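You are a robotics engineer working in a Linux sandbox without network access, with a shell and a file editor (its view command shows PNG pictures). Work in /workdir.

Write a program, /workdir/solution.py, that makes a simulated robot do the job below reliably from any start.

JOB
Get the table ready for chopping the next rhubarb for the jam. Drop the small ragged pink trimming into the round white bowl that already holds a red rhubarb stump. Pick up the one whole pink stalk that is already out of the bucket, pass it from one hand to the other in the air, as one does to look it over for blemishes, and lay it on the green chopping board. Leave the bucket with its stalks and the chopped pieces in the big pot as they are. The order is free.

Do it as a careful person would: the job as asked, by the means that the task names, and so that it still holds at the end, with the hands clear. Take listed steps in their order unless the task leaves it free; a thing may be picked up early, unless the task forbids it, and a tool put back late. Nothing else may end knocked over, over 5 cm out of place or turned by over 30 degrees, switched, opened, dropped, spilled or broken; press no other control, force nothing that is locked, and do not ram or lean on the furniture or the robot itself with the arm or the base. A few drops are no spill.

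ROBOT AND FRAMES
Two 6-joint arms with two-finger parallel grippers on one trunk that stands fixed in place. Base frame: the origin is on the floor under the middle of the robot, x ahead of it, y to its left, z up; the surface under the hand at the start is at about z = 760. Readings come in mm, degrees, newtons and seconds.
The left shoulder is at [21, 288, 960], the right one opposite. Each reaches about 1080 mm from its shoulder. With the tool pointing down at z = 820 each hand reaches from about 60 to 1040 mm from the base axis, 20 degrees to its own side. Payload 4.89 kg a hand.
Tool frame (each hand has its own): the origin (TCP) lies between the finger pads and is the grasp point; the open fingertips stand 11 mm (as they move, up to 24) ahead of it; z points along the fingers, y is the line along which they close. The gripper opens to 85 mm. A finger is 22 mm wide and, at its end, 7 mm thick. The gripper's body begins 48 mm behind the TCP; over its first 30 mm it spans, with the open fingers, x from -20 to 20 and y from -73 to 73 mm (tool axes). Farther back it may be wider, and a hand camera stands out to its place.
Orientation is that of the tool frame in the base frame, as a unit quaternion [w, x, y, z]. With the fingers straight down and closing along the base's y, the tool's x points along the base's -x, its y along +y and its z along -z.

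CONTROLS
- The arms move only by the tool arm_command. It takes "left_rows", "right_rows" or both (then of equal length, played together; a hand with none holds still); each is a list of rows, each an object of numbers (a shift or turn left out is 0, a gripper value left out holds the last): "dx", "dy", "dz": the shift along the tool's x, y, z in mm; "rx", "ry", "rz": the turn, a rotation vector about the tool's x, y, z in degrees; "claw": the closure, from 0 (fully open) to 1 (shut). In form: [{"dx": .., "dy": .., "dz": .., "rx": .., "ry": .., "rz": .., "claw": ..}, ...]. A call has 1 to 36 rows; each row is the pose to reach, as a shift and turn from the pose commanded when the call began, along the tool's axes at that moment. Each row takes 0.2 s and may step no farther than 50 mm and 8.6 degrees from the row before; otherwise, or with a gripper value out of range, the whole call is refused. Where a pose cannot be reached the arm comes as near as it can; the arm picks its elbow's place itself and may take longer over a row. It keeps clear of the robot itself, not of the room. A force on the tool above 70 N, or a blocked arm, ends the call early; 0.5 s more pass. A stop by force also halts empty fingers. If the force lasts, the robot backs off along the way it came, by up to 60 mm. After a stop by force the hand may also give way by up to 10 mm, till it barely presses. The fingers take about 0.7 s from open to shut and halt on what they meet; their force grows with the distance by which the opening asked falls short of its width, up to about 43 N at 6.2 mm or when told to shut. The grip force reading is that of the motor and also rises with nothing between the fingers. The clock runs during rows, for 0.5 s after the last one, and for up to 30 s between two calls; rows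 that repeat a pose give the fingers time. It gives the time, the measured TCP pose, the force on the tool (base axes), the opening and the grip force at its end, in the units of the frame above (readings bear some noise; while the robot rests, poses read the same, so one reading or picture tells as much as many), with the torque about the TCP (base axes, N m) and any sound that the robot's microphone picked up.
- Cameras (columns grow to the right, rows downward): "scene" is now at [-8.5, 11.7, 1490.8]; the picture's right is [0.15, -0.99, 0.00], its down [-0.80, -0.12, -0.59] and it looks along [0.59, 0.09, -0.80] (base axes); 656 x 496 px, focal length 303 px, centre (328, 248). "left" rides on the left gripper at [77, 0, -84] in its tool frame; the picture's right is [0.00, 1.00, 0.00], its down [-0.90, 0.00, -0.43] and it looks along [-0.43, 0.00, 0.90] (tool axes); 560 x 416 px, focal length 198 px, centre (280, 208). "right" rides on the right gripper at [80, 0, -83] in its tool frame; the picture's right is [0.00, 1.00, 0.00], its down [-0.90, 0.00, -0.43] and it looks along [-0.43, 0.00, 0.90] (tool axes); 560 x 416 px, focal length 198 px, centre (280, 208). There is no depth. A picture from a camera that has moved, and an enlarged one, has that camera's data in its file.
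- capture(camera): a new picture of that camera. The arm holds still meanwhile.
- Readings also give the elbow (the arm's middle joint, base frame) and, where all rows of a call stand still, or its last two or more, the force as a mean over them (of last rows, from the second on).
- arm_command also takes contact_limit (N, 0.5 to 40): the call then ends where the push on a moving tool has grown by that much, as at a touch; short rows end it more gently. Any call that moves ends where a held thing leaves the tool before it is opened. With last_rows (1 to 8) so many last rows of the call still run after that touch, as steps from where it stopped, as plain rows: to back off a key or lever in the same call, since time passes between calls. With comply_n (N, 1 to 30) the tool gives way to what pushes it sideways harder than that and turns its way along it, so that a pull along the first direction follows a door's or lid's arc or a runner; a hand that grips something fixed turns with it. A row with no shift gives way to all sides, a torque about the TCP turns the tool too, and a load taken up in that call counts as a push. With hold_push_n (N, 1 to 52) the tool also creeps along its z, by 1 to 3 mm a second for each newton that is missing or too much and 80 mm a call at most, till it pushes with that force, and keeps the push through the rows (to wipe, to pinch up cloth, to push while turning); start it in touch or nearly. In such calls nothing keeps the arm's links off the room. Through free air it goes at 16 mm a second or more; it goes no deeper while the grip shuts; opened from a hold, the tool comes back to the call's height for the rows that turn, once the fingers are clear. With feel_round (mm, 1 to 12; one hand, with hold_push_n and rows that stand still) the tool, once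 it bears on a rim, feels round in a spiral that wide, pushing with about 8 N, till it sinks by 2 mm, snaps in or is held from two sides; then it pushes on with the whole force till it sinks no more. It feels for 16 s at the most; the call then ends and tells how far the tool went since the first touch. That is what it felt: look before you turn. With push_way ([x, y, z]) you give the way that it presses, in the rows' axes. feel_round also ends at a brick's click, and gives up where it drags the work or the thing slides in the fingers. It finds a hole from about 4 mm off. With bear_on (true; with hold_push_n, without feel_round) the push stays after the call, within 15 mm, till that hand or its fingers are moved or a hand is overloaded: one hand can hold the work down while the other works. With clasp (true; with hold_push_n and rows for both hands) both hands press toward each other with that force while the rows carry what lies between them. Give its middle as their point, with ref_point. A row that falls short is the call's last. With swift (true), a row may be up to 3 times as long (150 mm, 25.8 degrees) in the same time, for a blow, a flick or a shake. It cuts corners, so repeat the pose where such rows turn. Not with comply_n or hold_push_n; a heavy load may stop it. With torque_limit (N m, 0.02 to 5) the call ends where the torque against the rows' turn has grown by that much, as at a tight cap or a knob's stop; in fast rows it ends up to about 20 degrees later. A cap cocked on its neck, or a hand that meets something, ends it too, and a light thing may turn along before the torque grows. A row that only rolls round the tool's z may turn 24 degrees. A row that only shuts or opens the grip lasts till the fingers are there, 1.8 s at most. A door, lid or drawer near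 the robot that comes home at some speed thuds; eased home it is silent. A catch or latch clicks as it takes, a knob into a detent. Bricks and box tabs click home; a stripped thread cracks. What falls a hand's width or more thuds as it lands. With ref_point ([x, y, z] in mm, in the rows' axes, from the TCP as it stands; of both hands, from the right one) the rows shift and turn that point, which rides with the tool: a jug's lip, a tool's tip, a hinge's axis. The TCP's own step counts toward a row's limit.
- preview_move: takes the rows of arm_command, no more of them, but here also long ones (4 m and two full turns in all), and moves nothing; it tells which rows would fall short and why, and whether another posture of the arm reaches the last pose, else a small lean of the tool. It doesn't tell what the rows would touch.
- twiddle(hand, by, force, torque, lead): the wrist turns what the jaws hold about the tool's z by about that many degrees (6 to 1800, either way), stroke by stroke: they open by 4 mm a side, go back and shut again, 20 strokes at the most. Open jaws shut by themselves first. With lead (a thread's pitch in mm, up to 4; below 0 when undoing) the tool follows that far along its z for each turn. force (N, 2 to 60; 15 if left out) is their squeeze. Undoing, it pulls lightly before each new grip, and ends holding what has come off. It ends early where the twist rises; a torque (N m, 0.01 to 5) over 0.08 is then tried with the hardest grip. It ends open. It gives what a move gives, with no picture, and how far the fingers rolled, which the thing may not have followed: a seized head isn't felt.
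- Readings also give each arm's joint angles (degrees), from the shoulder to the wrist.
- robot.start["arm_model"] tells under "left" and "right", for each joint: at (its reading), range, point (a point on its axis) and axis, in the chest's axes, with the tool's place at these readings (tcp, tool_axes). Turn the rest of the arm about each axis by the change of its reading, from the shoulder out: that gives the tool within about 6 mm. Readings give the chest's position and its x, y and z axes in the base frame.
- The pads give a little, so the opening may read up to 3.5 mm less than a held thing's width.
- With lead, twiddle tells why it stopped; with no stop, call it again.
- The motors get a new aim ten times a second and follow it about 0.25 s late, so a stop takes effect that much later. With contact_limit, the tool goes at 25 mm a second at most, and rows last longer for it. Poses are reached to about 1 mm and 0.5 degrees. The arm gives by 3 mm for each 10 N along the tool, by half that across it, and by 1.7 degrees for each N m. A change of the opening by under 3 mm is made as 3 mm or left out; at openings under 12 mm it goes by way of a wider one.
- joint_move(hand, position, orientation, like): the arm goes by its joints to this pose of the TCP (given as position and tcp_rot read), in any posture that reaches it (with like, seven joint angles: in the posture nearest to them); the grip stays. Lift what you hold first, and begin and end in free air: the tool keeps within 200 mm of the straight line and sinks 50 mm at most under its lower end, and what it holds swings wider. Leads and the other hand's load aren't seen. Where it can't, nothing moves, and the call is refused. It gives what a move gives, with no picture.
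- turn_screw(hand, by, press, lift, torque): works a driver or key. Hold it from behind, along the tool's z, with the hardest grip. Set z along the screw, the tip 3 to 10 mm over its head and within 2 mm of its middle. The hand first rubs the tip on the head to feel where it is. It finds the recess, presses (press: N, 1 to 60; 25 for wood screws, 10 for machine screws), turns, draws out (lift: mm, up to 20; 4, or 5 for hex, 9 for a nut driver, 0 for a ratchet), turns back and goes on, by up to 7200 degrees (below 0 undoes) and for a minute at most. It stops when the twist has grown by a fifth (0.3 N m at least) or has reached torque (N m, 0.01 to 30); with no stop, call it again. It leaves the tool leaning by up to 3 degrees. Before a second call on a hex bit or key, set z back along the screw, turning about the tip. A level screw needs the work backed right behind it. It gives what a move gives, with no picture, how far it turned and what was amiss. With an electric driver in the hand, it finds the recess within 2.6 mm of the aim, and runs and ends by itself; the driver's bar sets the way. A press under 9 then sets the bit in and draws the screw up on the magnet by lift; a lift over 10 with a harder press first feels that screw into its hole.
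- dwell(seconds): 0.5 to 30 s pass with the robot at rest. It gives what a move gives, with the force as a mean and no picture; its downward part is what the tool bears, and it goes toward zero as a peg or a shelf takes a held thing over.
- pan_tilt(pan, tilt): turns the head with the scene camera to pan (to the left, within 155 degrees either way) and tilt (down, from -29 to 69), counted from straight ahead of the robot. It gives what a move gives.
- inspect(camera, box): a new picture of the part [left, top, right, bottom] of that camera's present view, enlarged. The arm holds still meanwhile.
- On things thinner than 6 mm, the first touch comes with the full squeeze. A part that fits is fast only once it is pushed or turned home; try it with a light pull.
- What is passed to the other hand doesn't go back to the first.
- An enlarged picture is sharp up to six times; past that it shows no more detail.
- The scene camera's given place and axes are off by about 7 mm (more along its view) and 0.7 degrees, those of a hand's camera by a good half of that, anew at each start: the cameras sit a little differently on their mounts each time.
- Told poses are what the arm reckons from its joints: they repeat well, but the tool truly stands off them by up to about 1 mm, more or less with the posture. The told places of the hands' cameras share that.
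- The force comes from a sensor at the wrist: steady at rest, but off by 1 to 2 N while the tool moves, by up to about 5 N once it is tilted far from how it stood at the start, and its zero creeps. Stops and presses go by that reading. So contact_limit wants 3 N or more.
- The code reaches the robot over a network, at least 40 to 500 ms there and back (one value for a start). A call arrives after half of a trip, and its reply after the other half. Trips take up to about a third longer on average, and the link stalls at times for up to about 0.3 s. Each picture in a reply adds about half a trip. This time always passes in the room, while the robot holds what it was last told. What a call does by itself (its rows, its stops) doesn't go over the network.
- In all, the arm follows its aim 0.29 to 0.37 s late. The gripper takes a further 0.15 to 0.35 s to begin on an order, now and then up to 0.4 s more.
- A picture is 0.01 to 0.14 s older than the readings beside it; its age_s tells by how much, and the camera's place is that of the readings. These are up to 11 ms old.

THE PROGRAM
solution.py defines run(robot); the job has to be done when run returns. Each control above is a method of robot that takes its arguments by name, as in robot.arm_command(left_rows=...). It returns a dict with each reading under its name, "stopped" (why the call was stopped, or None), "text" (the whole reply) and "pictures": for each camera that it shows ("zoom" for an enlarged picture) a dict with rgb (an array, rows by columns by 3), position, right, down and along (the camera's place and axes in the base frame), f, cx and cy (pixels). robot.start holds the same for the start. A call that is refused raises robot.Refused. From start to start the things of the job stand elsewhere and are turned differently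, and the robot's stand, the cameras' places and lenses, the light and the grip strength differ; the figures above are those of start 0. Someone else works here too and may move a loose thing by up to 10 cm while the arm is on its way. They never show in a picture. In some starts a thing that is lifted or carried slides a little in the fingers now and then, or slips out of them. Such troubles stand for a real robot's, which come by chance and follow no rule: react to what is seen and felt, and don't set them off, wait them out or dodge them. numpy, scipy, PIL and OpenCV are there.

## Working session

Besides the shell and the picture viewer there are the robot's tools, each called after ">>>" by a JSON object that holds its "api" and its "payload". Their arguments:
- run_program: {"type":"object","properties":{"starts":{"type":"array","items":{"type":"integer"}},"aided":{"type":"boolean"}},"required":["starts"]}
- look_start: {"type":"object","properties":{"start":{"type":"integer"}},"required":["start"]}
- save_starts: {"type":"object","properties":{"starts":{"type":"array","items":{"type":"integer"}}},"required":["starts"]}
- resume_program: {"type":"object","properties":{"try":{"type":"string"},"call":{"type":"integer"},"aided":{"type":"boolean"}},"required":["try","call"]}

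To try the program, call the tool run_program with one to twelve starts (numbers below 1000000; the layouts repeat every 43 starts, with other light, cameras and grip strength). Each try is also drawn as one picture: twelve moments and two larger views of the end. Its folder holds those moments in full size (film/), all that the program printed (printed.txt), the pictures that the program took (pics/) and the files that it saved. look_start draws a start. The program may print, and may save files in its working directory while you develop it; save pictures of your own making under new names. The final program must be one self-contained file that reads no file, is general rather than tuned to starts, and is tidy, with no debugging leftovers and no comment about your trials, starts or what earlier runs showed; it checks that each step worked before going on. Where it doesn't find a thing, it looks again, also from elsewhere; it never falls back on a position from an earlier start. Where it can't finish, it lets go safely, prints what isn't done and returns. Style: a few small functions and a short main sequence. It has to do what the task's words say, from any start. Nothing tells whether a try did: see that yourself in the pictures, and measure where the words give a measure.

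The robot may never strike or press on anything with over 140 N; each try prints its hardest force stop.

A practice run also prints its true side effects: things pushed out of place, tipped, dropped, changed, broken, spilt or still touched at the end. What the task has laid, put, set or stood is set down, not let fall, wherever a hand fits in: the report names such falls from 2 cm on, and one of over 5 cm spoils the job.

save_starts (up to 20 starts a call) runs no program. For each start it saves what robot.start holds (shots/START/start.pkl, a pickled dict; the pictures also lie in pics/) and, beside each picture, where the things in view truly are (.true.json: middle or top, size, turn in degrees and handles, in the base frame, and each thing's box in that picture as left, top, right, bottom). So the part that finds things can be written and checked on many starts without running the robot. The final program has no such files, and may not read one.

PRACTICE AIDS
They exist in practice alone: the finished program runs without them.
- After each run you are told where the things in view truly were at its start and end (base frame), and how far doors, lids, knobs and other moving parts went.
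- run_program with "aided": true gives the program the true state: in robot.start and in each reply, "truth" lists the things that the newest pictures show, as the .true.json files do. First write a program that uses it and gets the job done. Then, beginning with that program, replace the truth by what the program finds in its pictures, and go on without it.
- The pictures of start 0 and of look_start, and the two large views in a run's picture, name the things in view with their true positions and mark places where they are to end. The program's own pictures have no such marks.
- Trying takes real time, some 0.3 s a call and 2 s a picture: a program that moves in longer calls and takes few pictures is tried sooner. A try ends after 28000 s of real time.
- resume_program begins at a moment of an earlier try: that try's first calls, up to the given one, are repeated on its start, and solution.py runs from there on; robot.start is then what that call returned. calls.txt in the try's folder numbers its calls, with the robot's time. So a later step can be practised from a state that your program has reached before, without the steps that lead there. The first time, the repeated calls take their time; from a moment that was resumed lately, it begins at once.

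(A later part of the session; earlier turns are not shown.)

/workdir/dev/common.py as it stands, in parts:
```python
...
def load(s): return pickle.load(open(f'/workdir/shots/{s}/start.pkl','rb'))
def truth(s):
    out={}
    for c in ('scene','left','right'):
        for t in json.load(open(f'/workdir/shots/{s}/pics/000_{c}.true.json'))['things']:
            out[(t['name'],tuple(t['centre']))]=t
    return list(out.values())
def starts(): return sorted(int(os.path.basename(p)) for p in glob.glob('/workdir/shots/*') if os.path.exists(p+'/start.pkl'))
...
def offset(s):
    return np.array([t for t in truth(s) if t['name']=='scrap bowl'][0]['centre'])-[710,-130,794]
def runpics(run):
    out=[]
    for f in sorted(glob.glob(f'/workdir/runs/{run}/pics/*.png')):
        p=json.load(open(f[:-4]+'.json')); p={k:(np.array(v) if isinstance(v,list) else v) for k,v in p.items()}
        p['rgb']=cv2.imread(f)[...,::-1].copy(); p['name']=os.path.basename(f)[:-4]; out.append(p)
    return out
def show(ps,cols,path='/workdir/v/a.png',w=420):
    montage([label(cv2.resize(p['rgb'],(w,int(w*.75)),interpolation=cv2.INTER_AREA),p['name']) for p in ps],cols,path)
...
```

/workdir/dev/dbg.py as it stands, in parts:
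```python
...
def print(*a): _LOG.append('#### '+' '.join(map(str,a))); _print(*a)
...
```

>>> {"api": "run_program", "payload": {"starts": [86,115,44,70,136,265,244,282,131,181,215,288], "aided": true}}

```text
start 86: the program ran to its end; ended at 121 s after 70 calls; force stops 0; side effects: none; picture: runs/017_start86/film.png
truly, at the start (base frame, mm): rhubarb trimming middle [566.0, -58.0, 765.0], turned -83.0 degrees; scrap bowl middle [710.0, -130.0, 794.0], turned 90.0 degrees; rhubarb stalk middle [354.0, 214.0, 769.0], turned 86.0 degrees; chopping board middle [374.0, -128.0, 764.0], turned 91.0 degrees; rhubarb stalk middle [481.0, -423.0, 1023.0], turned 97.0 degrees; rhubarb stalk middle [540.0, -470.0, 988.0], turned 88.0 degrees; rhubarb stalk middle [527.0, -448.0, 959.0], turned -9.0 degrees; rhubarb stalk middle [496.0, -402.0, 959.0], turned 40.0 degrees; rhubarb stalk middle [565.0, -484.0, 933.0], turned -31.0 degrees; rhubarb stalk middle [539.0, -429.0, 907.0], turned 7.0 degrees; rhubarb stalk middle [439.0, -476.0, 996.0], turned 163.0 degrees; rhubarb stalk middle [497.0, -465.0, 913.0], turned -7.0 degrees; rhubarb stalk middle [472.0, -472.0, 934.0], turned 119.0 degrees; rhubarb stalk middle [519.0, -456.0, 897.0], turned 1.0 degrees; rhubarb stalk middle [508.0, -497.0, 914.0], turned -66.0 degrees; rhubarb stalk middle [402.0, -387.0, 962.0], turned 91.0 degrees
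truly, at the end (base frame, mm): rhubarb trimming middle [709.0, -116.0, 791.0], turned -87.0 degrees; scrap bowl middle [710.0, -130.0, 794.0], turned 90.0 degrees; rhubarb stalk middle [364.0, -122.0, 777.0], turned 59.0 degrees; chopping board middle [374.0, -128.0, 764.0], turned 91.0 degrees; rhubarb stalk middle [402.0, -387.0, 962.0], turned 91.0 degrees; rhubarb stalk middle [481.0, -423.0, 1023.0], turned 97.0 degrees; rhubarb stalk middle [387.0, -470.0, 1001.0], turned 152.0 degrees; sugar tub middle [560.0, 500.0, 833.0], turned 50.0 degrees; rhubarb stalk middle [377.0, -461.0, 967.0], turned 109.0 degrees; rhubarb stalk middle [439.0, -476.0, 996.0], turned 163.0 degrees; rhubarb stalk middle [379.0, -516.0, 991.0], turned 134.0 degrees; rhubarb stalk middle [373.0, -515.0, 975.0], turned 180.0 degrees
truly, parts that move: bucket handle turns from 0 (shut) to 251 (open) degrees: -0 at the start, -0 to -0 on the way, -0 at the end; shutter button slides from 0 (shut) to 2 (open) mm: -0 at the start, -0 to -0 on the way, -0 at the end
done: the trimming into the bowl
done: the stalk onto the board

start 115: the program ran to its end; ended at 124 s after 70 calls; force stops 0; side effects: none; picture: runs/017_start115/film.png
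truly, at the start (base frame, mm): rhubarb trimming middle [569.0, -74.0, 765.0], turned 97.0 degrees; scrap bowl middle [710.0, -130.0, 794.0], turned 90.0 degrees; rhubarb stalk middle [345.0, 229.0, 769.0], turned 72.0 degrees; chopping board middle [374.0, -128.0, 764.0], turned 91.0 degrees; rhubarb stalk middle [540.0, -470.0, 988.0], turned 88.0 degrees; rhubarb stalk middle [527.0, -448.0, 959.0], turned -9.0 degrees; rhubarb stalk middle [481.0, -423.0, 1023.0], turned 97.0 degrees; rhubarb stalk middle [496.0, -402.0, 959.0], turned 40.0 degrees; rhubarb stalk middle [539.0, -429.0, 907.0], turned 7.0 degrees; rhubarb stalk middle [565.0, -484.0, 933.0], turned -31.0 degrees; stock pot middle [663.0, 174.0, 840.0], turned 94.0 degrees; rhubarb stalk middle [519.0, -456.0, 897.0], turned 1.0 degrees; rhubarb stalk middle [497.0, -465.0, 913.0], turned -7.0 degrees; bucket handle middle [542.0, -479.0, 885.0], turned to -0.0 degrees (shut 0.0, open 251.0); rhubarb stalk middle [461.0, -388.0, 902.0], turned 95.0 degrees; rhubarb stalk middle [565.0, -490.0, 874.0], turned -22.0 degrees
truly, at the end (base frame, mm): rhubarb trimming middle [719.0, -141.0, 794.0], turned 91.0 degrees; scrap bowl middle [710.0, -130.0, 794.0], turned 90.0 degrees; rhubarb stalk middle [352.0, -132.0, 777.0], turned 59.0 degrees; chopping board middle [374.0, -129.0, 764.0], turned 91.0 degrees; rhubarb stalk middle [402.0, -387.0, 962.0], turned 91.0 degrees; rhubarb stalk middle [481.0, -423.0, 1023.0], turned 97.0 degrees; rhubarb stalk middle [387.0, -470.0, 1001.0], turned 152.0 degrees; sugar tub middle [560.0, 500.0, 833.0], turned 50.0 degrees; rhubarb stalk middle [377.0, -461.0, 967.0], turned 109.0 degrees; rhubarb stalk middle [439.0, -476.0, 996.0], turned 163.0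 degrees; rhubarb stalk middle [379.0, -516.0, 991.0], turned 134.0 degrees; rhubarb stalk middle [373.0, -515.0, 975.0], turned 180.0 degrees
truly, parts that move: bucket handle turns from 0 (shut) to 251 (open) degrees: -0 at the start, -0 to -0 on the way, -0 at the end; shutter button slides from 0 (shut) to 2 (open) mm: -0 at the start, -0 to -0 on the way, -0 at the end
done: the trimming into the bowl
done: the stalk onto the board

start 44: the program ran to its end; ended at 148 s after 70 calls; force stops 0; side effects: none; picture: runs/017_start44/film.png
truly, at the start (base frame, mm): rhubarb trimming middle [561.0, -212.0, 765.0], turned 90.0 degrees; scrap bowl middle [710.0, -180.0, 794.0], turned 90.0 degrees; rhubarb stalk middle [357.0, 192.0, 769.0], turned 122.0 degrees; chopping board middle [374.0, -178.0, 764.0], turned 91.0 degrees; rhubarb stalk middle [481.0, -473.0, 1023.0], turned 97.0 degrees; rhubarb stalk middle [496.0, -452.0, 959.0], turned 40.0 degrees; rhubarb stalk middle [527.0, -498.0, 959.0], turned -9.0 degrees; rhubarb stalk middle [540.0, -520.0, 988.0], turned 88.0 degrees; rhubarb stalk middle [402.0, -437.0, 962.0], turned 91.0 degrees; rhubarb stalk middle [539.0, -479.0, 907.0], turned 7.0 degrees; rhubarb stalk middle [461.0, -438.0, 902.0], turned 95.0 degrees; rhubarb stalk middle [439.0, -526.0, 996.0], turned 163.0 degrees; stock pot middle [663.0, 124.0, 840.0], turned 94.0 degrees; rhubarb stalk middle [565.0, -534.0, 933.0], turned -31.0 degrees; rhubarb stalk middle [519.0, -506.0, 897.0], turned 1.0 degrees; rhubarb stalk middle [497.0, -515.0, 913.0], turned -7.0 degrees
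truly, at the end (base frame, mm): rhubarb trimming middle [715.0, -182.0, 795.0], turned 79.0 degrees; scrap bowl middle [710.0, -180.0, 794.0], turned 90.0 degrees; rhubarb stalk middle [362.0, -180.0, 777.0], turned 60.0 degrees; chopping board middle [374.0, -179.0, 764.0], turned 91.0 degrees; sugar tub middle [560.0, 450.0, 833.0], turned 50.0 degrees; rhubarb stalk middle [402.0, -437.0, 962.0], turned 91.0 degrees; rhubarb stalk middle [481.0, -473.0, 1023.0], turned 97.0 degrees; rhubarb stalk middle [387.0, -520.0, 1001.0], turned 152.0 degrees
truly, parts that move: shutter button slides from 0 (shut) to 2 (open) mm: -0 at the start, -0 to -0 on the way, -0 at the end; bucket handle turns from 0 (shut) to 251 (open) degrees: -0 at the start, -0 to -0 on the way, -0 at the end
done: the trimming into the bowl
done: the stalk onto the board

start 70: the program ran to its end; ended at 167 s after 84 calls; force stops 0; side effects: none; picture: runs/017_start70/film.png
truly, at the start (base frame, mm): rhubarb trimming middle [635.0, -152.0, 765.0], turned -178.0 degrees; scrap bowl middle [760.0, -180.0, 794.0], turned 90.0 degrees; rhubarb stalk middle [375.0, 226.0, 769.0], turned 61.0 degrees; chopping board middle [424.0, -179.0, 764.0], turned 91.0 degrees; rhubarb stalk middle [452.0, -437.0, 962.0], turned 91.0 degrees; rhubarb stalk middle [531.0, -473.0, 1023.0], turned 97.0 degrees; rhubarb stalk middle [427.0, -511.0, 967.0], turned 109.0 degrees; rhubarb stalk middle [437.0, -520.0, 1001.0], turned 152.0 degrees; rhubarb stalk middle [511.0, -439.0, 902.0], turned 95.0 degrees; rhubarb stalk middle [477.0, -486.0, 901.0], turned 58.0 degrees; rhubarb stalk middle [488.0, -526.0, 996.0], turned 163.0 degrees; rhubarb stalk middle [471.0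, -546.0, 961.0], turned 115.0 degrees; rhubarb stalk middle [450.0, -552.0, 969.0], turned -155.0 degrees; stock pot middle [713.0, 124.0, 840.0], turned 94.0 degrees; rhubarb stalk middle [429.0, -566.0, 991.0], turned 134.0 degrees; rhubarb stalk middle [521.0, -523.0, 934.0], turned 119.0 degrees
truly, at the end (base frame, mm): rhubarb trimming middle [783.0, -182.0, 792.0], turned 177.0 degrees; scrap bowl middle [760.0, -180.0, 794.0], turned 90.0 degrees; rhubarb stalk middle [399.0, -95.0, 777.0], turned 56.0 degrees; chopping board middle [402.0, -96.0, 764.0], turned 87.0 degrees; sugar tub middle [610.0, 450.0, 833.0], turned 50.0 degrees; rhubarb stalk middle [452.0, -437.0, 962.0], turned 91.0 degrees
truly, parts that move: shutter button slides from 0 (shut) to 2 (open) mm: -0 at the start, -0 to -0 on the way, -0 at the end; bucket handle turns from 0 (shut) to 251 (open) degrees: -0 at the start, -0 to -0 on the way, -0 at the end
done: the trimming into the bowl
done: the stalk onto the board

start 136: the program ran to its end; ended at 137 s after 71 calls; force stops 0; side effects: none; picture: runs/017_start136/film.png
truly, at the start (base frame, mm): rhubarb trimming middle [598.0, -92.0, 765.0], turned 5.0 degrees; scrap bowl middle [760.0, -130.0, 794.0], turned 90.0 degrees; rhubarb stalk middle [316.0, 221.0, 769.0], turned 94.0 degrees; chopping board middle [424.0, -129.0, 764.0], turned 91.0 degrees; rhubarb stalk middle [452.0, -387.0, 962.0], turned 91.0 degrees; stock pot middle [713.0, 174.0, 840.0], turned 94.0 degrees; rhubarb stalk middle [531.0, -423.0, 1023.0], turned 97.0 degrees; rhubarb stalk middle [427.0, -461.0, 967.0], turned 109.0 degrees; rhubarb stalk middle [437.0, -470.0, 1001.0], turned 152.0 degrees;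 rhubarb stalk middle [546.0, -402.0, 959.0], turned 40.0 degrees; rhubarb piece middle [673.0, 241.0, 772.0], turned 90.0 degrees; rhubarb stalk middle [511.0, -389.0, 902.0], turned 95.0 degrees; rhubarb piece middle [708.0, 243.0, 772.0], turned 90.0 degrees; rhubarb piece middle [676.0, 206.0, 772.0], turned 90.0 degrees; rhubarb piece middle [711.0, 208.0, 772.0], turned 90.0 degrees; rhubarb piece middle [743.0, 246.0, 772.0], turned 90.0 degrees
truly, at the end (base frame, mm): rhubarb trimming middle [752.0, -128.0, 789.0], turned -51.0 degrees; scrap bowl middle [760.0, -130.0, 794.0], turned 90.0 degrees; rhubarb stalk middle [411.0, -129.0, 777.0], turned 60.0 degrees; chopping board middle [424.0, -129.0, 764.0], turned 91.0 degrees; rhubarb stalk middle [452.0, -387.0, 962.0], turned 91.0 degrees; rhubarb stalk middle [437.0, -470.0, 1001.0], turned 152.0 degrees; sugar tub middle [610.0, 500.0, 833.0], turned 50.0 degrees; rhubarb stalk middle [531.0, -423.0, 1023.0], turned 97.0 degrees; rhubarb stalk middle [427.0, -461.0, 967.0], turned 109.0 degrees
truly, parts that move: bucket handle turns from 0 (shut) to 251 (open) degrees: -0 at the start, -0 to -0 on the way, -0 at the end; shutter button slides from 0 (shut) to 2 (open) mm: -0 at the start, -0 to -0 on the way, -0 at the end
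done: the trimming into the bowl
done: the stalk onto the board

start 265: the program ran to its end; ended at 153 s after 74 calls; force stops 0; side effects: none; picture: runs/017_start265/film.png
truly, at the start (base frame, mm): rhubarb trimming middle [598.0, -92.0, 765.0], turned 5.0 degrees; scrap bowl middle [760.0, -130.0, 794.0], turned 90.0 degrees; rhubarb stalk middle [316.0, 221.0, 769.0], turned 94.0 degrees; chopping board middle [424.0, -129.0, 764.0], turned 91.0 degrees; rhubarb stalk middle [452.0, -387.0, 962.0], turned 91.0 degrees; rhubarb stalk middle [531.0, -423.0, 1023.0], turned 97.0 degrees; rhubarb stalk middle [437.0, -470.0, 1001.0], turned 152.0 degrees; rhubarb stalk middle [427.0, -461.0, 967.0], turned 109.0 degrees; rhubarb stalk middle [546.0, -402.0, 959.0], turned 40.0 degrees; rhubarb stalk middle [511.0, -389.0, 902.0], turned 95.0 degrees; rhubarb stalk middle [488.0, -476.0, 996.0], turned 163.0 degrees; rhubarb stalk middle [477.0, -436.0, 901.0], turned 58.0 degrees; stock pot middle [713.0, 174.0, 840.0], turned 94.0 degrees; rhubarb stalk middle [450.0, -502.0, 969.0], turned -155.0 degrees; rhubarb stalk middle [429.0, -516.0, 991.0], turned 134.0 degrees; rhubarb stalk middle [471.0, -496.0, 961.0], turned 115.0 degrees
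truly, at the end (base frame, mm): rhubarb trimming middle [762.0, -139.0, 798.0], turned 51.0 degrees; scrap bowl middle [760.0, -130.0, 794.0], turned 90.0 degrees; rhubarb stalk middle [410.0, -129.0, 777.0], turned 59.0 degrees; chopping board middle [424.0, -129.0, 764.0], turned 91.0 degrees; rhubarb stalk middle [452.0, -387.0, 962.0], turned 91.0 degrees; rhubarb stalk middle [437.0, -470.0, 1001.0], turned 152.0 degrees; sugar tub middle [610.0, 500.0, 833.0], turned 50.0 degrees; rhubarb stalk middle [531.0, -423.0, 1023.0], turned 97.0 degrees
truly, parts that move: shutter button slides from 0 (shut) to 2 (open) mm: -0 at the start, -0 to -0 on the way, -0 at the end; bucket handle turns from 0 (shut) to 251 (open) degrees: -0 at the start, -0 to -0 on the way, -0 at the end
done: the trimming into the bowl
done: the stalk onto the board

start 244: the program ran to its end; ended at 132 s after 70 calls; force stops 0; side effects: none; picture: runs/017_start244/film.png
truly, at the start (base frame, mm): rhubarb trimming middle [569.0, -75.0, 765.0], turned 97.0 degrees; scrap bowl middle [710.0, -130.0, 794.0], turned 90.0 degrees; rhubarb stalk middle [345.0, 229.0, 769.0], turned 72.0 degrees; chopping board middle [374.0, -129.0, 764.0], turned 91.0 degrees; rhubarb stalk middle [481.0, -423.0, 1023.0], turned 97.0 degrees; rhubarb stalk middle [496.0, -402.0, 959.0], turned 40.0 degrees; rhubarb stalk middle [527.0, -448.0, 959.0], turned -9.0 degrees; rhubarb stalk middle [540.0, -470.0, 988.0], turned 88.0 degrees; stock pot middle [663.0, 174.0, 840.0], turned 94.0 degrees; rhubarb stalk middle [402.0, -387.0, 962.0], turned 91.0 degrees; rhubarb stalk middle [539.0, -429.0, 907.0], turned 7.0 degrees; rhubarb stalk middle [461.0, -389.0,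 902.0], turned 95.0 degrees; rhubarb stalk middle [565.0, -484.0, 933.0], turned -31.0 degrees; rhubarb stalk middle [438.0, -476.0, 996.0], turned 163.0 degrees; rhubarb piece middle [623.0, 241.0, 772.0], turned 90.0 degrees; rhubarb piece middle [658.0, 243.0, 772.0], turned 90.0 degrees
truly, at the end (base frame, mm): rhubarb trimming middle [718.0, -137.0, 795.0], turned 92.0 degrees; scrap bowl middle [710.0, -130.0, 794.0], turned 90.0 degrees; rhubarb stalk middle [350.0, -132.0, 777.0], turned 59.0 degrees; chopping board middle [374.0, -129.0, 764.0], turned 91.0 degrees; rhubarb stalk middle [481.0, -423.0, 1023.0], turned 97.0 degrees; rhubarb stalk middle [402.0, -387.0, 962.0], turned 91.0 degrees; sugar tub middle [560.0, 500.0, 833.0], turned 50.0 degrees; rhubarb stalk middle [387.0, -470.0, 1001.0], turned 152.0 degrees; rhubarb stalk middle [377.0, -461.0, 967.0], turned 109.0 degrees; rhubarb stalk middle [438.0, -476.0, 996.0], turned 163.0 degrees; rhubarb stalk middle [379.0, -516.0, 991.0], turned 134.0 degrees; rhubarb stalk middle [373.0, -515.0, 975.0], turned 180.0 degrees
truly, parts that move: shutter button slides from 0 (shut) to 2 (open) mm: -0 at the start, -0 to -0 on the way, -0 at the end
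done: the trimming into the bowl
done: the stalk onto the board

start 282: the program ran to its end; ended at 136 s after 70 calls; force stops 0; side effects: none; picture: runs/017_start282/film.png
truly, at the start (base frame, mm): rhubarb trimming middle [670.0, -76.0, 765.0], turned 128.0 degrees; scrap bowl middle [810.0, -130.0, 794.0], turned 90.0 degrees; rhubarb stalk middle [385.0, 245.0, 769.0], turned -79.0 degrees; chopping board middle [474.0, -129.0, 764.0], turned 91.0 degrees; rhubarb stalk middle [502.0, -387.0, 962.0], turned 91.0 degrees; rhubarb stalk middle [581.0, -423.0, 1023.0], turned 97.0 degrees; rhubarb stalk middle [487.0, -470.0, 1001.0], turned 152.0 degrees; rhubarb stalk middle [596.0, -402.0, 959.0], turned 40.0 degrees; rhubarb stalk middle [477.0, -461.0, 967.0], turned 109.0 degrees; rhubarb stalk middle [561.0, -389.0, 902.0], turned 95.0 degrees; rhubarb stalk middle [538.0, -476.0, 996.0], turned 163.0 degrees; rhubarb stalk middle [527.0, -436.0, 901.0], turned 58.0 degrees; rhubarb stalk middle [627.0, -448.0, 959.0], turned -9.0 degrees; rhubarb stalk middle [500.0, -502.0, 969.0], turned -155.0 degrees; rhubarb stalk middle [521.0, -496.0, 961.0], turned 115.0 degrees; rhubarb stalk middle [479.0, -516.0, 991.0], turned 134.0 degrees
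truly, at the end (base frame, mm): rhubarb trimming middle [817.0, -135.0, 795.0], turned 85.0 degrees; scrap bowl middle [810.0, -130.0, 794.0], turned 90.0 degrees; rhubarb stalk middle [465.0, -116.0, 777.0], turned -122.0 degrees; chopping board middle [474.0, -129.0, 764.0], turned 91.0 degrees
truly, parts that move: shutter button slides from 0 (shut) to 2 (open) mm: -0 at the start, -0 to -0 on the way, -0 at the end; bucket handle turns from 0 (shut) to 251 (open) degrees: -0 at the start, -0 to -0 on the way, -0 at the end
done: the trimming into the bowl
done: the stalk onto the board

start 131: the program ran to its end; ended at 148 s after 70 calls; force stops 0; side effects: none; picture: runs/017_start131/film.png
truly, at the start (base frame, mm): rhubarb trimming middle [665.0, -115.0, 765.0], turned -88.0 degrees; scrap bowl middle [810.0, -180.0, 794.0], turned 90.0 degrees; rhubarb stalk middle [475.0, 141.0, 769.0], turned -138.0 degrees; chopping board middle [474.0, -179.0, 764.0], turned 91.0 degrees; rhubarb stalk middle [502.0, -437.0, 962.0], turned 91.0 degrees; rhubarb stalk middle [581.0, -473.0, 1023.0], turned 97.0 degrees; rhubarb stalk middle [487.0, -520.0, 1001.0], turned 152.0 degrees; rhubarb stalk middle [477.0, -511.0, 967.0], turned 109.0 degrees; rhubarb stalk middle [596.0, -452.0, 959.0], turned 40.0 degrees; rhubarb stalk middle [561.0, -439.0, 902.0], turned 95.0 degrees; stock pot middle [763.0, 124.0, 840.0], turned 94.0 degrees; rhubarb stalk middle [538.0, -526.0, 996.0], turned 163.0 degrees; rhubarb stalk middle [527.0, -486.0, 901.0], turned 58.0 degrees; rhubarb stalk middle [500.0, -552.0, 969.0], turned -155.0 degrees; rhubarb stalk middle [521.0, -546.0, 961.0], turned 115.0 degrees; rhubarb stalk middle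 [479.0, -566.0, 991.0], turned 134.0 degrees
truly, at the end (base frame, mm): rhubarb trimming middle [810.0, -167.0, 791.0], turned -95.0 degrees; scrap bowl middle [810.0, -180.0, 794.0], turned 90.0 degrees; rhubarb stalk middle [458.0, -170.0, 777.0], turned -122.0 degrees; chopping board middle [474.0, -179.0, 764.0], turned 91.0 degrees
truly, parts that move: shutter button slides from 0 (shut) to 2 (open) mm: -0 at the start, -0 to -0 on the way, -0 at the end; bucket handle turns from 0 (shut) to 251 (open) degrees: -0 at the start, -0 to -0 on the way, -0 at the end
done: the trimming into the bowl
done: the stalk onto the board

start 181: the program ran to its end; ended at 169 s after 82 calls; force stops 0; side effects: none; picture: runs/017_start181/film.png
truly, at the start (base frame, mm): rhubarb trimming middle [675.0, -144.0, 765.0], turned -13.0 degrees; scrap bowl middle [810.0, -180.0, 794.0], turned 90.0 degrees; rhubarb stalk middle [443.0, 209.0, 769.0], turned -126.0 degrees; chopping board middle [474.0, -178.0, 764.0], turned 91.0 degrees; rhubarb stalk middle [502.0, -437.0, 962.0], turned 91.0 degrees; rhubarb stalk middle [581.0, -473.0, 1023.0], turned 97.0 degrees; rhubarb stalk middle [488.0, -520.0, 1001.0], turned 152.0 degrees; rhubarb stalk middle [477.0, -511.0, 967.0], turned 109.0 degrees; rhubarb stalk middle [539.0, -526.0, 996.0], turned 163.0 degrees; rhubarb stalk middle [596.0, -452.0, 959.0], turned 40.0 degrees; rhubarb stalk middle [561.0, -438.0, 902.0], turned 95.0 degrees; rhubarb stalk middle [479.0, -566.0, 991.0], turned 134.0 degrees; rhubarb stalk middle [500.0, -552.0, 969.0], turned -155.0 degrees; rhubarb stalk middle [521.0, -545.0, 961.0], turned 115.0 degrees; rhubarb stalk middle [473.0, -565.0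, 975.0], turned 180.0 degrees; rhubarb stalk middle [527.0, -486.0, 901.0], turned 58.0 degrees
truly, at the end (base frame, mm): rhubarb trimming middle [815.0, -182.0, 796.0], turned 32.0 degrees; scrap bowl middle [810.0, -180.0, 794.0], turned 90.0 degrees; rhubarb stalk middle [455.0, -179.0, 777.0], turned -121.0 degrees; chopping board middle [474.0, -178.0, 764.0], turned 91.0 degrees
truly, parts that move: shutter button slides from 0 (shut) to 2 (open) mm: -0 at the start, -0 to -0 on the way, -0 at the end; bucket handle turns from 0 (shut) to 251 (open) degrees: -0 at the start, -0 to -0 on the way, -0 at the end
done: the trimming into the bowl
done: the stalk onto the board

start 215: the program ran to its end; ended at 142 s after 79 calls; force stops 0; side effects: none; picture: runs/017_start215/film.png
truly, at the start (base frame, mm): rhubarb trimming middle [566.0, -58.0, 765.0], turned -83.0 degrees; scrap bowl middle [710.0, -130.0, 794.0], turned 90.0 degrees; rhubarb stalk middle [354.0, 214.0, 769.0], turned 86.0 degrees; chopping board middle [374.0, -129.0, 764.0], turned 91.0 degrees; rhubarb stalk middle [540.0, -470.0, 988.0], turned 88.0 degrees; rhubarb stalk middle [527.0, -448.0, 959.0], turned -9.0 degrees; rhubarb stalk middle [565.0, -484.0, 933.0], turned -31.0 degrees; rhubarb stalk middle [481.0, -423.0, 1023.0], turned 97.0 degrees; rhubarb stalk middle [496.0, -402.0, 959.0], turned 40.0 degrees; rhubarb stalk middle [539.0, -429.0, 907.0], turned 7.0 degrees; rhubarb stalk middle [565.0, -490.0, 874.0], turned -22.0 degrees; rhubarb stalk middle [518.0, -457.0, 897.0], turned 1.0 degrees; bucket handle middle [542.0, -479.0, 885.0], turned to -0.0 degrees (shut 0.0, open 251.0); rhubarb stalk middle [497.0, -465.0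, 913.0], turned -7.0 degrees; rhubarb stalk middle [508.0, -497.0, 914.0], turned -66.0 degrees; rhubarb stalk middle [471.0, -473.0, 934.0], turned 119.0 degrees
truly, at the end (base frame, mm): rhubarb trimming middle [704.0, -120.0, 789.0], turned -87.0 degrees; scrap bowl middle [710.0, -130.0, 794.0], turned 90.0 degrees; rhubarb stalk middle [364.0, -128.0, 777.0], turned 60.0 degrees; chopping board middle [374.0, -129.0, 764.0], turned 91.0 degrees; rhubarb stalk middle [482.0, -423.0, 1023.0], turned 97.0 degrees; rhubarb stalk middle [404.0, -387.0, 962.0], turned 90.0 degrees; rhubarb stalk middle [388.0, -469.0, 1000.0], turned 151.0 degrees; sugar tub middle [560.0, 500.0, 833.0], turned 50.0 degrees; rhubarb stalk middle [377.0, -461.0, 967.0], turned 109.0 degrees; rhubarb stalk middle [438.0, -476.0, 995.0], turned 162.0 degrees; rhubarb stalk middle [379.0, -516.0, 992.0], turned 134.0 degrees
truly, parts that move: bucket handle turns from 0 (shut) to 251 (open) degrees: -0 at the start, -0 to -0 on the way, -0 at the end; shutter button slides from 0 (shut) to 2 (open) mm: -0 at the start, -0 to -0 on the way, -0 at the end
starting over: the right hand could not finish a move
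done: the trimming into the bowl
done: the stalk onto the board

start 288: the program ran to its end; ended at 131 s after 70 calls; force stops 0; side effects: none; picture: runs/017_start288/film.png
truly, at the start (base frame, mm): rhubarb trimming middle [609.0, -88.0, 765.0], turned -148.0 degrees; scrap bowl middle [760.0, -130.0, 794.0], turned 90.0 degrees; rhubarb stalk middle [412.0, 213.0, 769.0], turned 136.0 degrees; chopping board middle [424.0, -129.0, 764.0], turned 91.0 degrees; rhubarb stalk middle [452.0, -387.0, 962.0], turned 91.0 degrees; rhubarb stalk middle [427.0, -461.0, 967.0], turned 109.0 degrees; rhubarb stalk middle [531.0, -423.0, 1023.0], turned 97.0 degrees; rhubarb stalk middle [437.0, -470.0, 1001.0], turned 152.0 degrees; rhubarb stalk middle [546.0, -402.0, 959.0], turned 40.0 degrees; rhubarb stalk middle [511.0, -389.0, 902.0], turned 95.0 degrees; rhubarb stalk middle [477.0, -436.0, 901.0], turned 58.0 degrees; rhubarb stalk middle [488.0, -476.0, 996.0], turned 163.0 degrees; stock pot middle [713.0, 174.0, 840.0], turned 94.0 degrees; rhubarb stalk middle [450.0, -502.0, 969.0], turned -155.0 degrees; rhubarb stalk middle [471.0, -496.0, 961.0], turned 115.0 degrees; rhubarb stalk middle [429.0, -516.0, 991.0], turned 134.0 degrees
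truly, at the end (base frame, mm): rhubarb trimming middle [764.0, -123.0, 792.0], turned -143.0 degrees; scrap bowl middle [760.0, -130.0, 794.0], turned 90.0 degrees; rhubarb stalk middle [400.0, -129.0, 777.0], turned 59.0 degrees; chopping board middle [424.0, -129.0, 764.0], turned 91.0 degrees; rhubarb stalk middle [452.0, -387.0, 962.0], turned 91.0 degrees; rhubarb stalk middle [437.0, -470.0, 1001.0], turned 152.0 degrees; sugar tub middle [610.0, 500.0, 833.0], turned 50.0 degrees; rhubarb stalk middle [531.0, -423.0, 1023.0], turned 97.0 degrees
truly, parts that move: shutter button slides from 0 (shut) to 2 (open) mm: -0 at the start, -0 to -0 on the way, -0 at the end; bucket handle turns from 0 (shut) to 251 (open) degrees: -0 at the start, -0 to -0 on the way, -0 at the end
done: the trimming into the bowl
done: the stalk onto the board
```

```bash
cd /workdir; python dev/brief.py 017 | cut -c1-300; sed -n 1,24p runs/017_start215/log.txt | cut -c1-200; cd dev; cat > t.py <<'E'
from common import *
ps=runpics('017_start215')
ps=[p for p in ps if p['name'][:3]<'012' and not p['name'].endswith('left')]
print([p['name'] for p in ps]); show(ps[:6],3,w=540)
for s in starts():
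    st=load(s); rp=np.array(st['right_position'])-offset(s)
    if rp[1]<-270: print(s,rp.round(),end='; ')
E
python t.py
```

```text
start115 bucket? bowl? T779 lg25.6 T780 rg16.8 p-1.5 lg16.8 T794 <69 board [374 -129 764] y91 t0>
start131 T780 lg25.8 F-0 0 4 T778 rg16.7 p0.8 lg16.7 T795
start136 T780 lg27.4 T780 rg16.7 p-0.8 lg16.7 T794 stalk?
start181 lg0.0 bowl? T786 F4 -0 5 bowl? T779 lg27.4 F-1 0 4 T779 rg16.9 p0.8 lg16.9 T794
start215 bucket? [6: the right forearm leant on something, up to 85 N | hardest press of ba] starting over: the right hand could not finish a move [7: the right forearm leant on something, up to 8 N | hardest press of bas] [8: hardest press of base, trunk or arm so far: 44 N | stops so far: 1] [9: h
start244 T778 lg25.2 F-1 0 4 T779 rg16.8 p-1.3 lg16.8 T794
start265 T781 lg27.2 T779 rg16.8 p-0.7 lg16.8 T794
start282 T781 lg32.4 T781 rg17.2 p0.3 lg16.8 T794
start288 T780 lg31.2 T778 rg16.8 p-1.2 lg16.8 T794
start44 bowl? T780 lg27.3 T779 rg16.7 p-4.4 lg16.7 T794 <69 board [374 -179 764] y91 t0>
start70 lg0.0 bowl? T785 F4 1 6 <29 board [402 -96 764] y87 t0> T780 lg27.5 T780 rg16.8 p-1.6 lg16.8 T794
start86 bucket? bowl? T780 lg27.8 T779 rg16.6 p-2.2 lg16.6 T794
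1 t3.1 left [401 480 1200] q[-33 -22 0 99 77 90 -78] gap 85.3 F[1 -0 -0] 
3 capture scene <trimming [566 -58 765] y-83 t3> <bowl [710 -130 794] y90 t0> <stalk [354 214 769] y86 t0> <board [374 -129 764] y91 t0>
      find_bucket -> [441 -485 980]
4 capture right
      find_bucket -> None
5 t8.0 right [747 -396 1093] q[-9 26 0 66 91 90 -9] gap 85.3 F[-0 0 0] feel 
6 t9.6 right [811 -356 1137] q[-5 38 0 40 78 90 -5] gap 85.3 F[-1 0 -0] the right forearm leant on something, up to 85 N | hardest press of base, trunk or arm so far: 44 N | stops so far: 1 | stopped 
#### starting over: the right hand could not finish a move
7 t10.9 left [399 479 1200] q[-33 -23 0 99 77 90 -78] gap 85.3 F[0 0 0] the right forearm leant on something, up to 8 N | hardest press of base, trunk or arm so far: 44 N | stops so far: 1
8 t14.1 right [599 -355 1320] q[-8 11 0 51 62 90 -8] gap 85.3 F[0 0 -0] hardest press of base, trunk or arm so far: 44 N | stops so far: 1
9 t17.8 right [250 -250 1318] q[10 -28 0 83 55 90 -20] gap 85.3 F[1 0 -0] hardest press of base, trunk or arm so far: 44 N | stops so far: 1
10 t19.3 left [400 481 1200] q[-33 -22 0 99 77 90 -78] gap 85.3 F[0 0 -0] hardest press of base, trunk or arm so far: 44 N | stops so far: 1
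12 capture scene
      find_bucket -> [455 -467 980]
13 capture right
      find_bucket -> [469 -501 980]
14 t24.1 right [206 -226 1318] q[20 -30 0 84 54 90 -10] gap 85.3 F[0 0 0] feel hardest press of base, trunk or arm so far: 44 N | stops so far: 1
15 t26.2 right [151 -109 1388] q[50 -14 0 63 49 90 20] gap 85.3 F[0 0 -1] hardest press of base, trunk or arm so far: 44 N | stops so far: 1
16 t27.9 right [150 -109 1320] q[50 -19 0 78 59 90 20] gap 85.3 F[-0 1 0] hardest press of base, trunk or arm so far: 44 N | stops so far: 1
17 t30.3 right [250 -250 1320] q[10 -28 0 83 54 90 -20] gap 85.3 F[-0 1 0] hardest press of base, trunk or arm so far: 44 N | stops so far: 1
18 capture scene
      find_bucket -> [458 -463 980]
19 capture scene
      find_pot -> [644 175 920]
['000_right', '000_scene', '003_scene', '004_right']
7 [ 660. -342. 1061.]; 10 [ 587. -302. 1082.]; 21 [ 614. -280. 1040.]; 129 [ 629. -329. 1125.]; 143 [ 631. -289. 1111.]; 158 [ 636. -308. 1114.]; 172 [ 595. -326. 1074.]; 181 [ 358. -273. 1135.]; 201 [ 609. -326. 1122.]; 215 [ 698. -404. 1094.]; 228 [ 506. -294. 1116.]; 234 [ 587. -271. 1103.]; 287 [ 581. -287. 1095.]; 301 [ 578. -291. 1092.]; 
```

View /workdir/v/a.png

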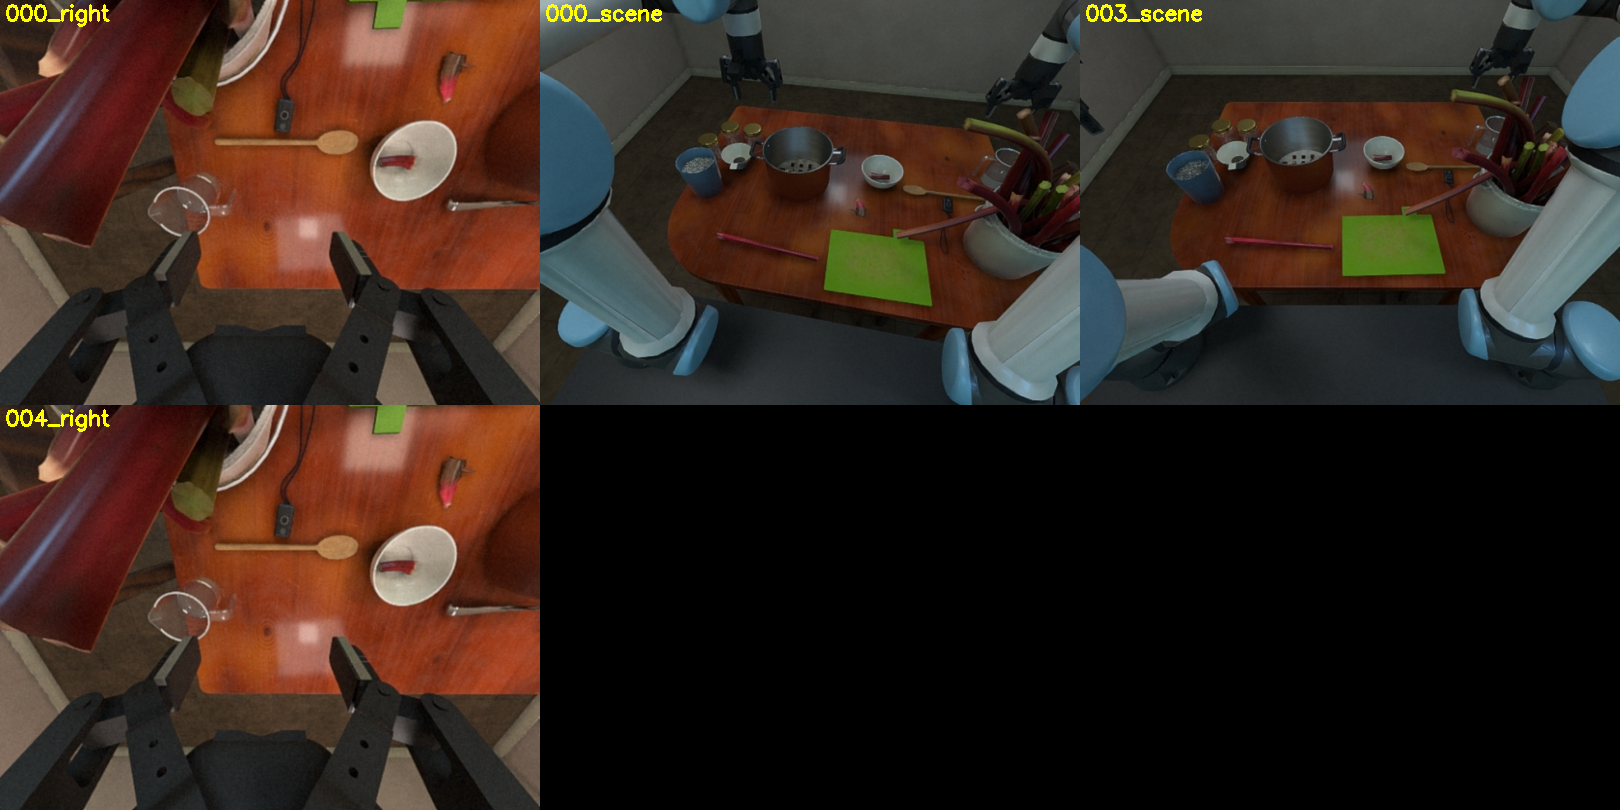

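```bash
cd /workdir; sed -n 7p runs/017_start215/log.txt; head -12 runs/017_start215/calls.txt | cut -c1-200; ls runs/017_start215/film; cd dev; cat > fk.py <<'E'
from common import *
from scipy.spatial.transform import Rotation as Rot
def fk(st,side,q):
    m=st['arm_model'][side]; P=np.array(m['point'],float); A=np.array(m['axis'],float); tcp=np.array(m['tcp'],float)
    P=np.vstack([P,tcp])
    for i in range(len(q)):
        R=Rot.from_rotvec(A[i]*(q[i]-m['at'][i]),degrees=True)
        P[i+1:]=P[i]+R.apply(P[i+1:]-P[i]); 
        if i+1<len(A): A[i+1:]=R.apply(A[i+1:])
    return P+st['chest position']
if __name__=='__main__':
    np.set_printoptions(precision=0,suppress=True,linewidth=200)
    st=load(215)
    for q in (st['right_joint angles'],[-9,26,0,66,91,90,-9],[-5,38,0,40,78,90,-5]): print(q); print(' '.join(str(p) for p in fk(st,'right',q)))
    for t in truth(215):
        if t['centre'][2]>900: print(t['name'],t['centre'],t.get('size'),t.get('yaw'),t.get('tilt'))
E
python fk.py
```

```text
6 t9.6 right [811 -356 1137] q[-5 38 0 40 78 90 -5] gap 85.3 F[-1 0 -0] the right forearm leant on something, up to 85 N | hardest press of base, trunk or arm so far: 44 N | stops so far: 1 | stopped in row 6 (right hand): the arm was blocked
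1 3.1 s arm_command
2 4.3 s pan_tilt
3 4.4 s capture
4 4.6 s capture
5 8.0 s arm_command
6 9.6 s arm_command
7 10.9 s arm_command
8 14.1 s arm_command
9 17.8 s arm_command
10 19.3 s arm_command
11 20.4 s pan_tilt
12 20.5 s capture
00_0s.png
01_18s.png
02_30s.png
03_38s.png
04_57s.png
05_75s.png
06_75s.png
07_83s.png
08_102s.png
09_121s.png
10_142s.png
11_142s.png
[-10.7, 18.2, 0.0, 75.9, 94.1, 90.0, -10.7]
[  60. -420.  960.] [  86. -284.  960.] [  86. -284.  960.] [ 192. -438. 1364.] [ 576. -510. 1336.] [ 600. -385. 1336.] [ 698. -404. 1236.] [ 698. -404. 1094.]
[-9, 26, 0, 66, 91, 90, -9]
[  60. -420.  960.] [  82. -284.  960.] [  82. -284.  960.] [ 245. -442. 1342.] [ 632. -503. 1328.] [ 652. -378. 1328.] [ 749. -393. 1227.] [ 747. -393. 1085.]
[-5, 38, 0, 40, 78, 90, -5]
[  60. -420.  960.] [  72. -283.  960.] [  72. -283.  960.] [ 321. -436. 1295.] [ 703. -469. 1377.] [ 714. -343. 1377.] [ 814. -351. 1276.] [ 814. -351. 1134.]
rhubarb stalk [540.0, -470.0, 988.0] [489.0, 36.0, 73.0] 88.0 62
rhubarb stalk [527.0, -448.0, 959.0] [449.0, 35.0, 56.0] -9.0 58
rhubarb stalk [565.0, -484.0, 933.0] [367.0, 32.0, 35.0] -31.0 69
rhubarb stalk [481.0, -423.0, 1023.0] [593.0, 27.0, 125.0] 97.0 50
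rhubarb stalk [496.0, -402.0, 959.0] [395.0, 33.0, 34.0] 40.0 94
rhubarb stalk [539.0, -429.0, 907.0] [289.0, 29.0, 36.0] 7.0 81
rhubarb stalk [497.0, -465.0, 913.0] [356.0, 29.0, 30.0] -7.0 101
rhubarb stalk [508.0, -497.0, 914.0] [327.0, 26.0, 38.0] -66.0 111
rhubarb stalk [471.0, -473.0, 934.0] [392.0, 25.0, 37.0] 119.0 116
```

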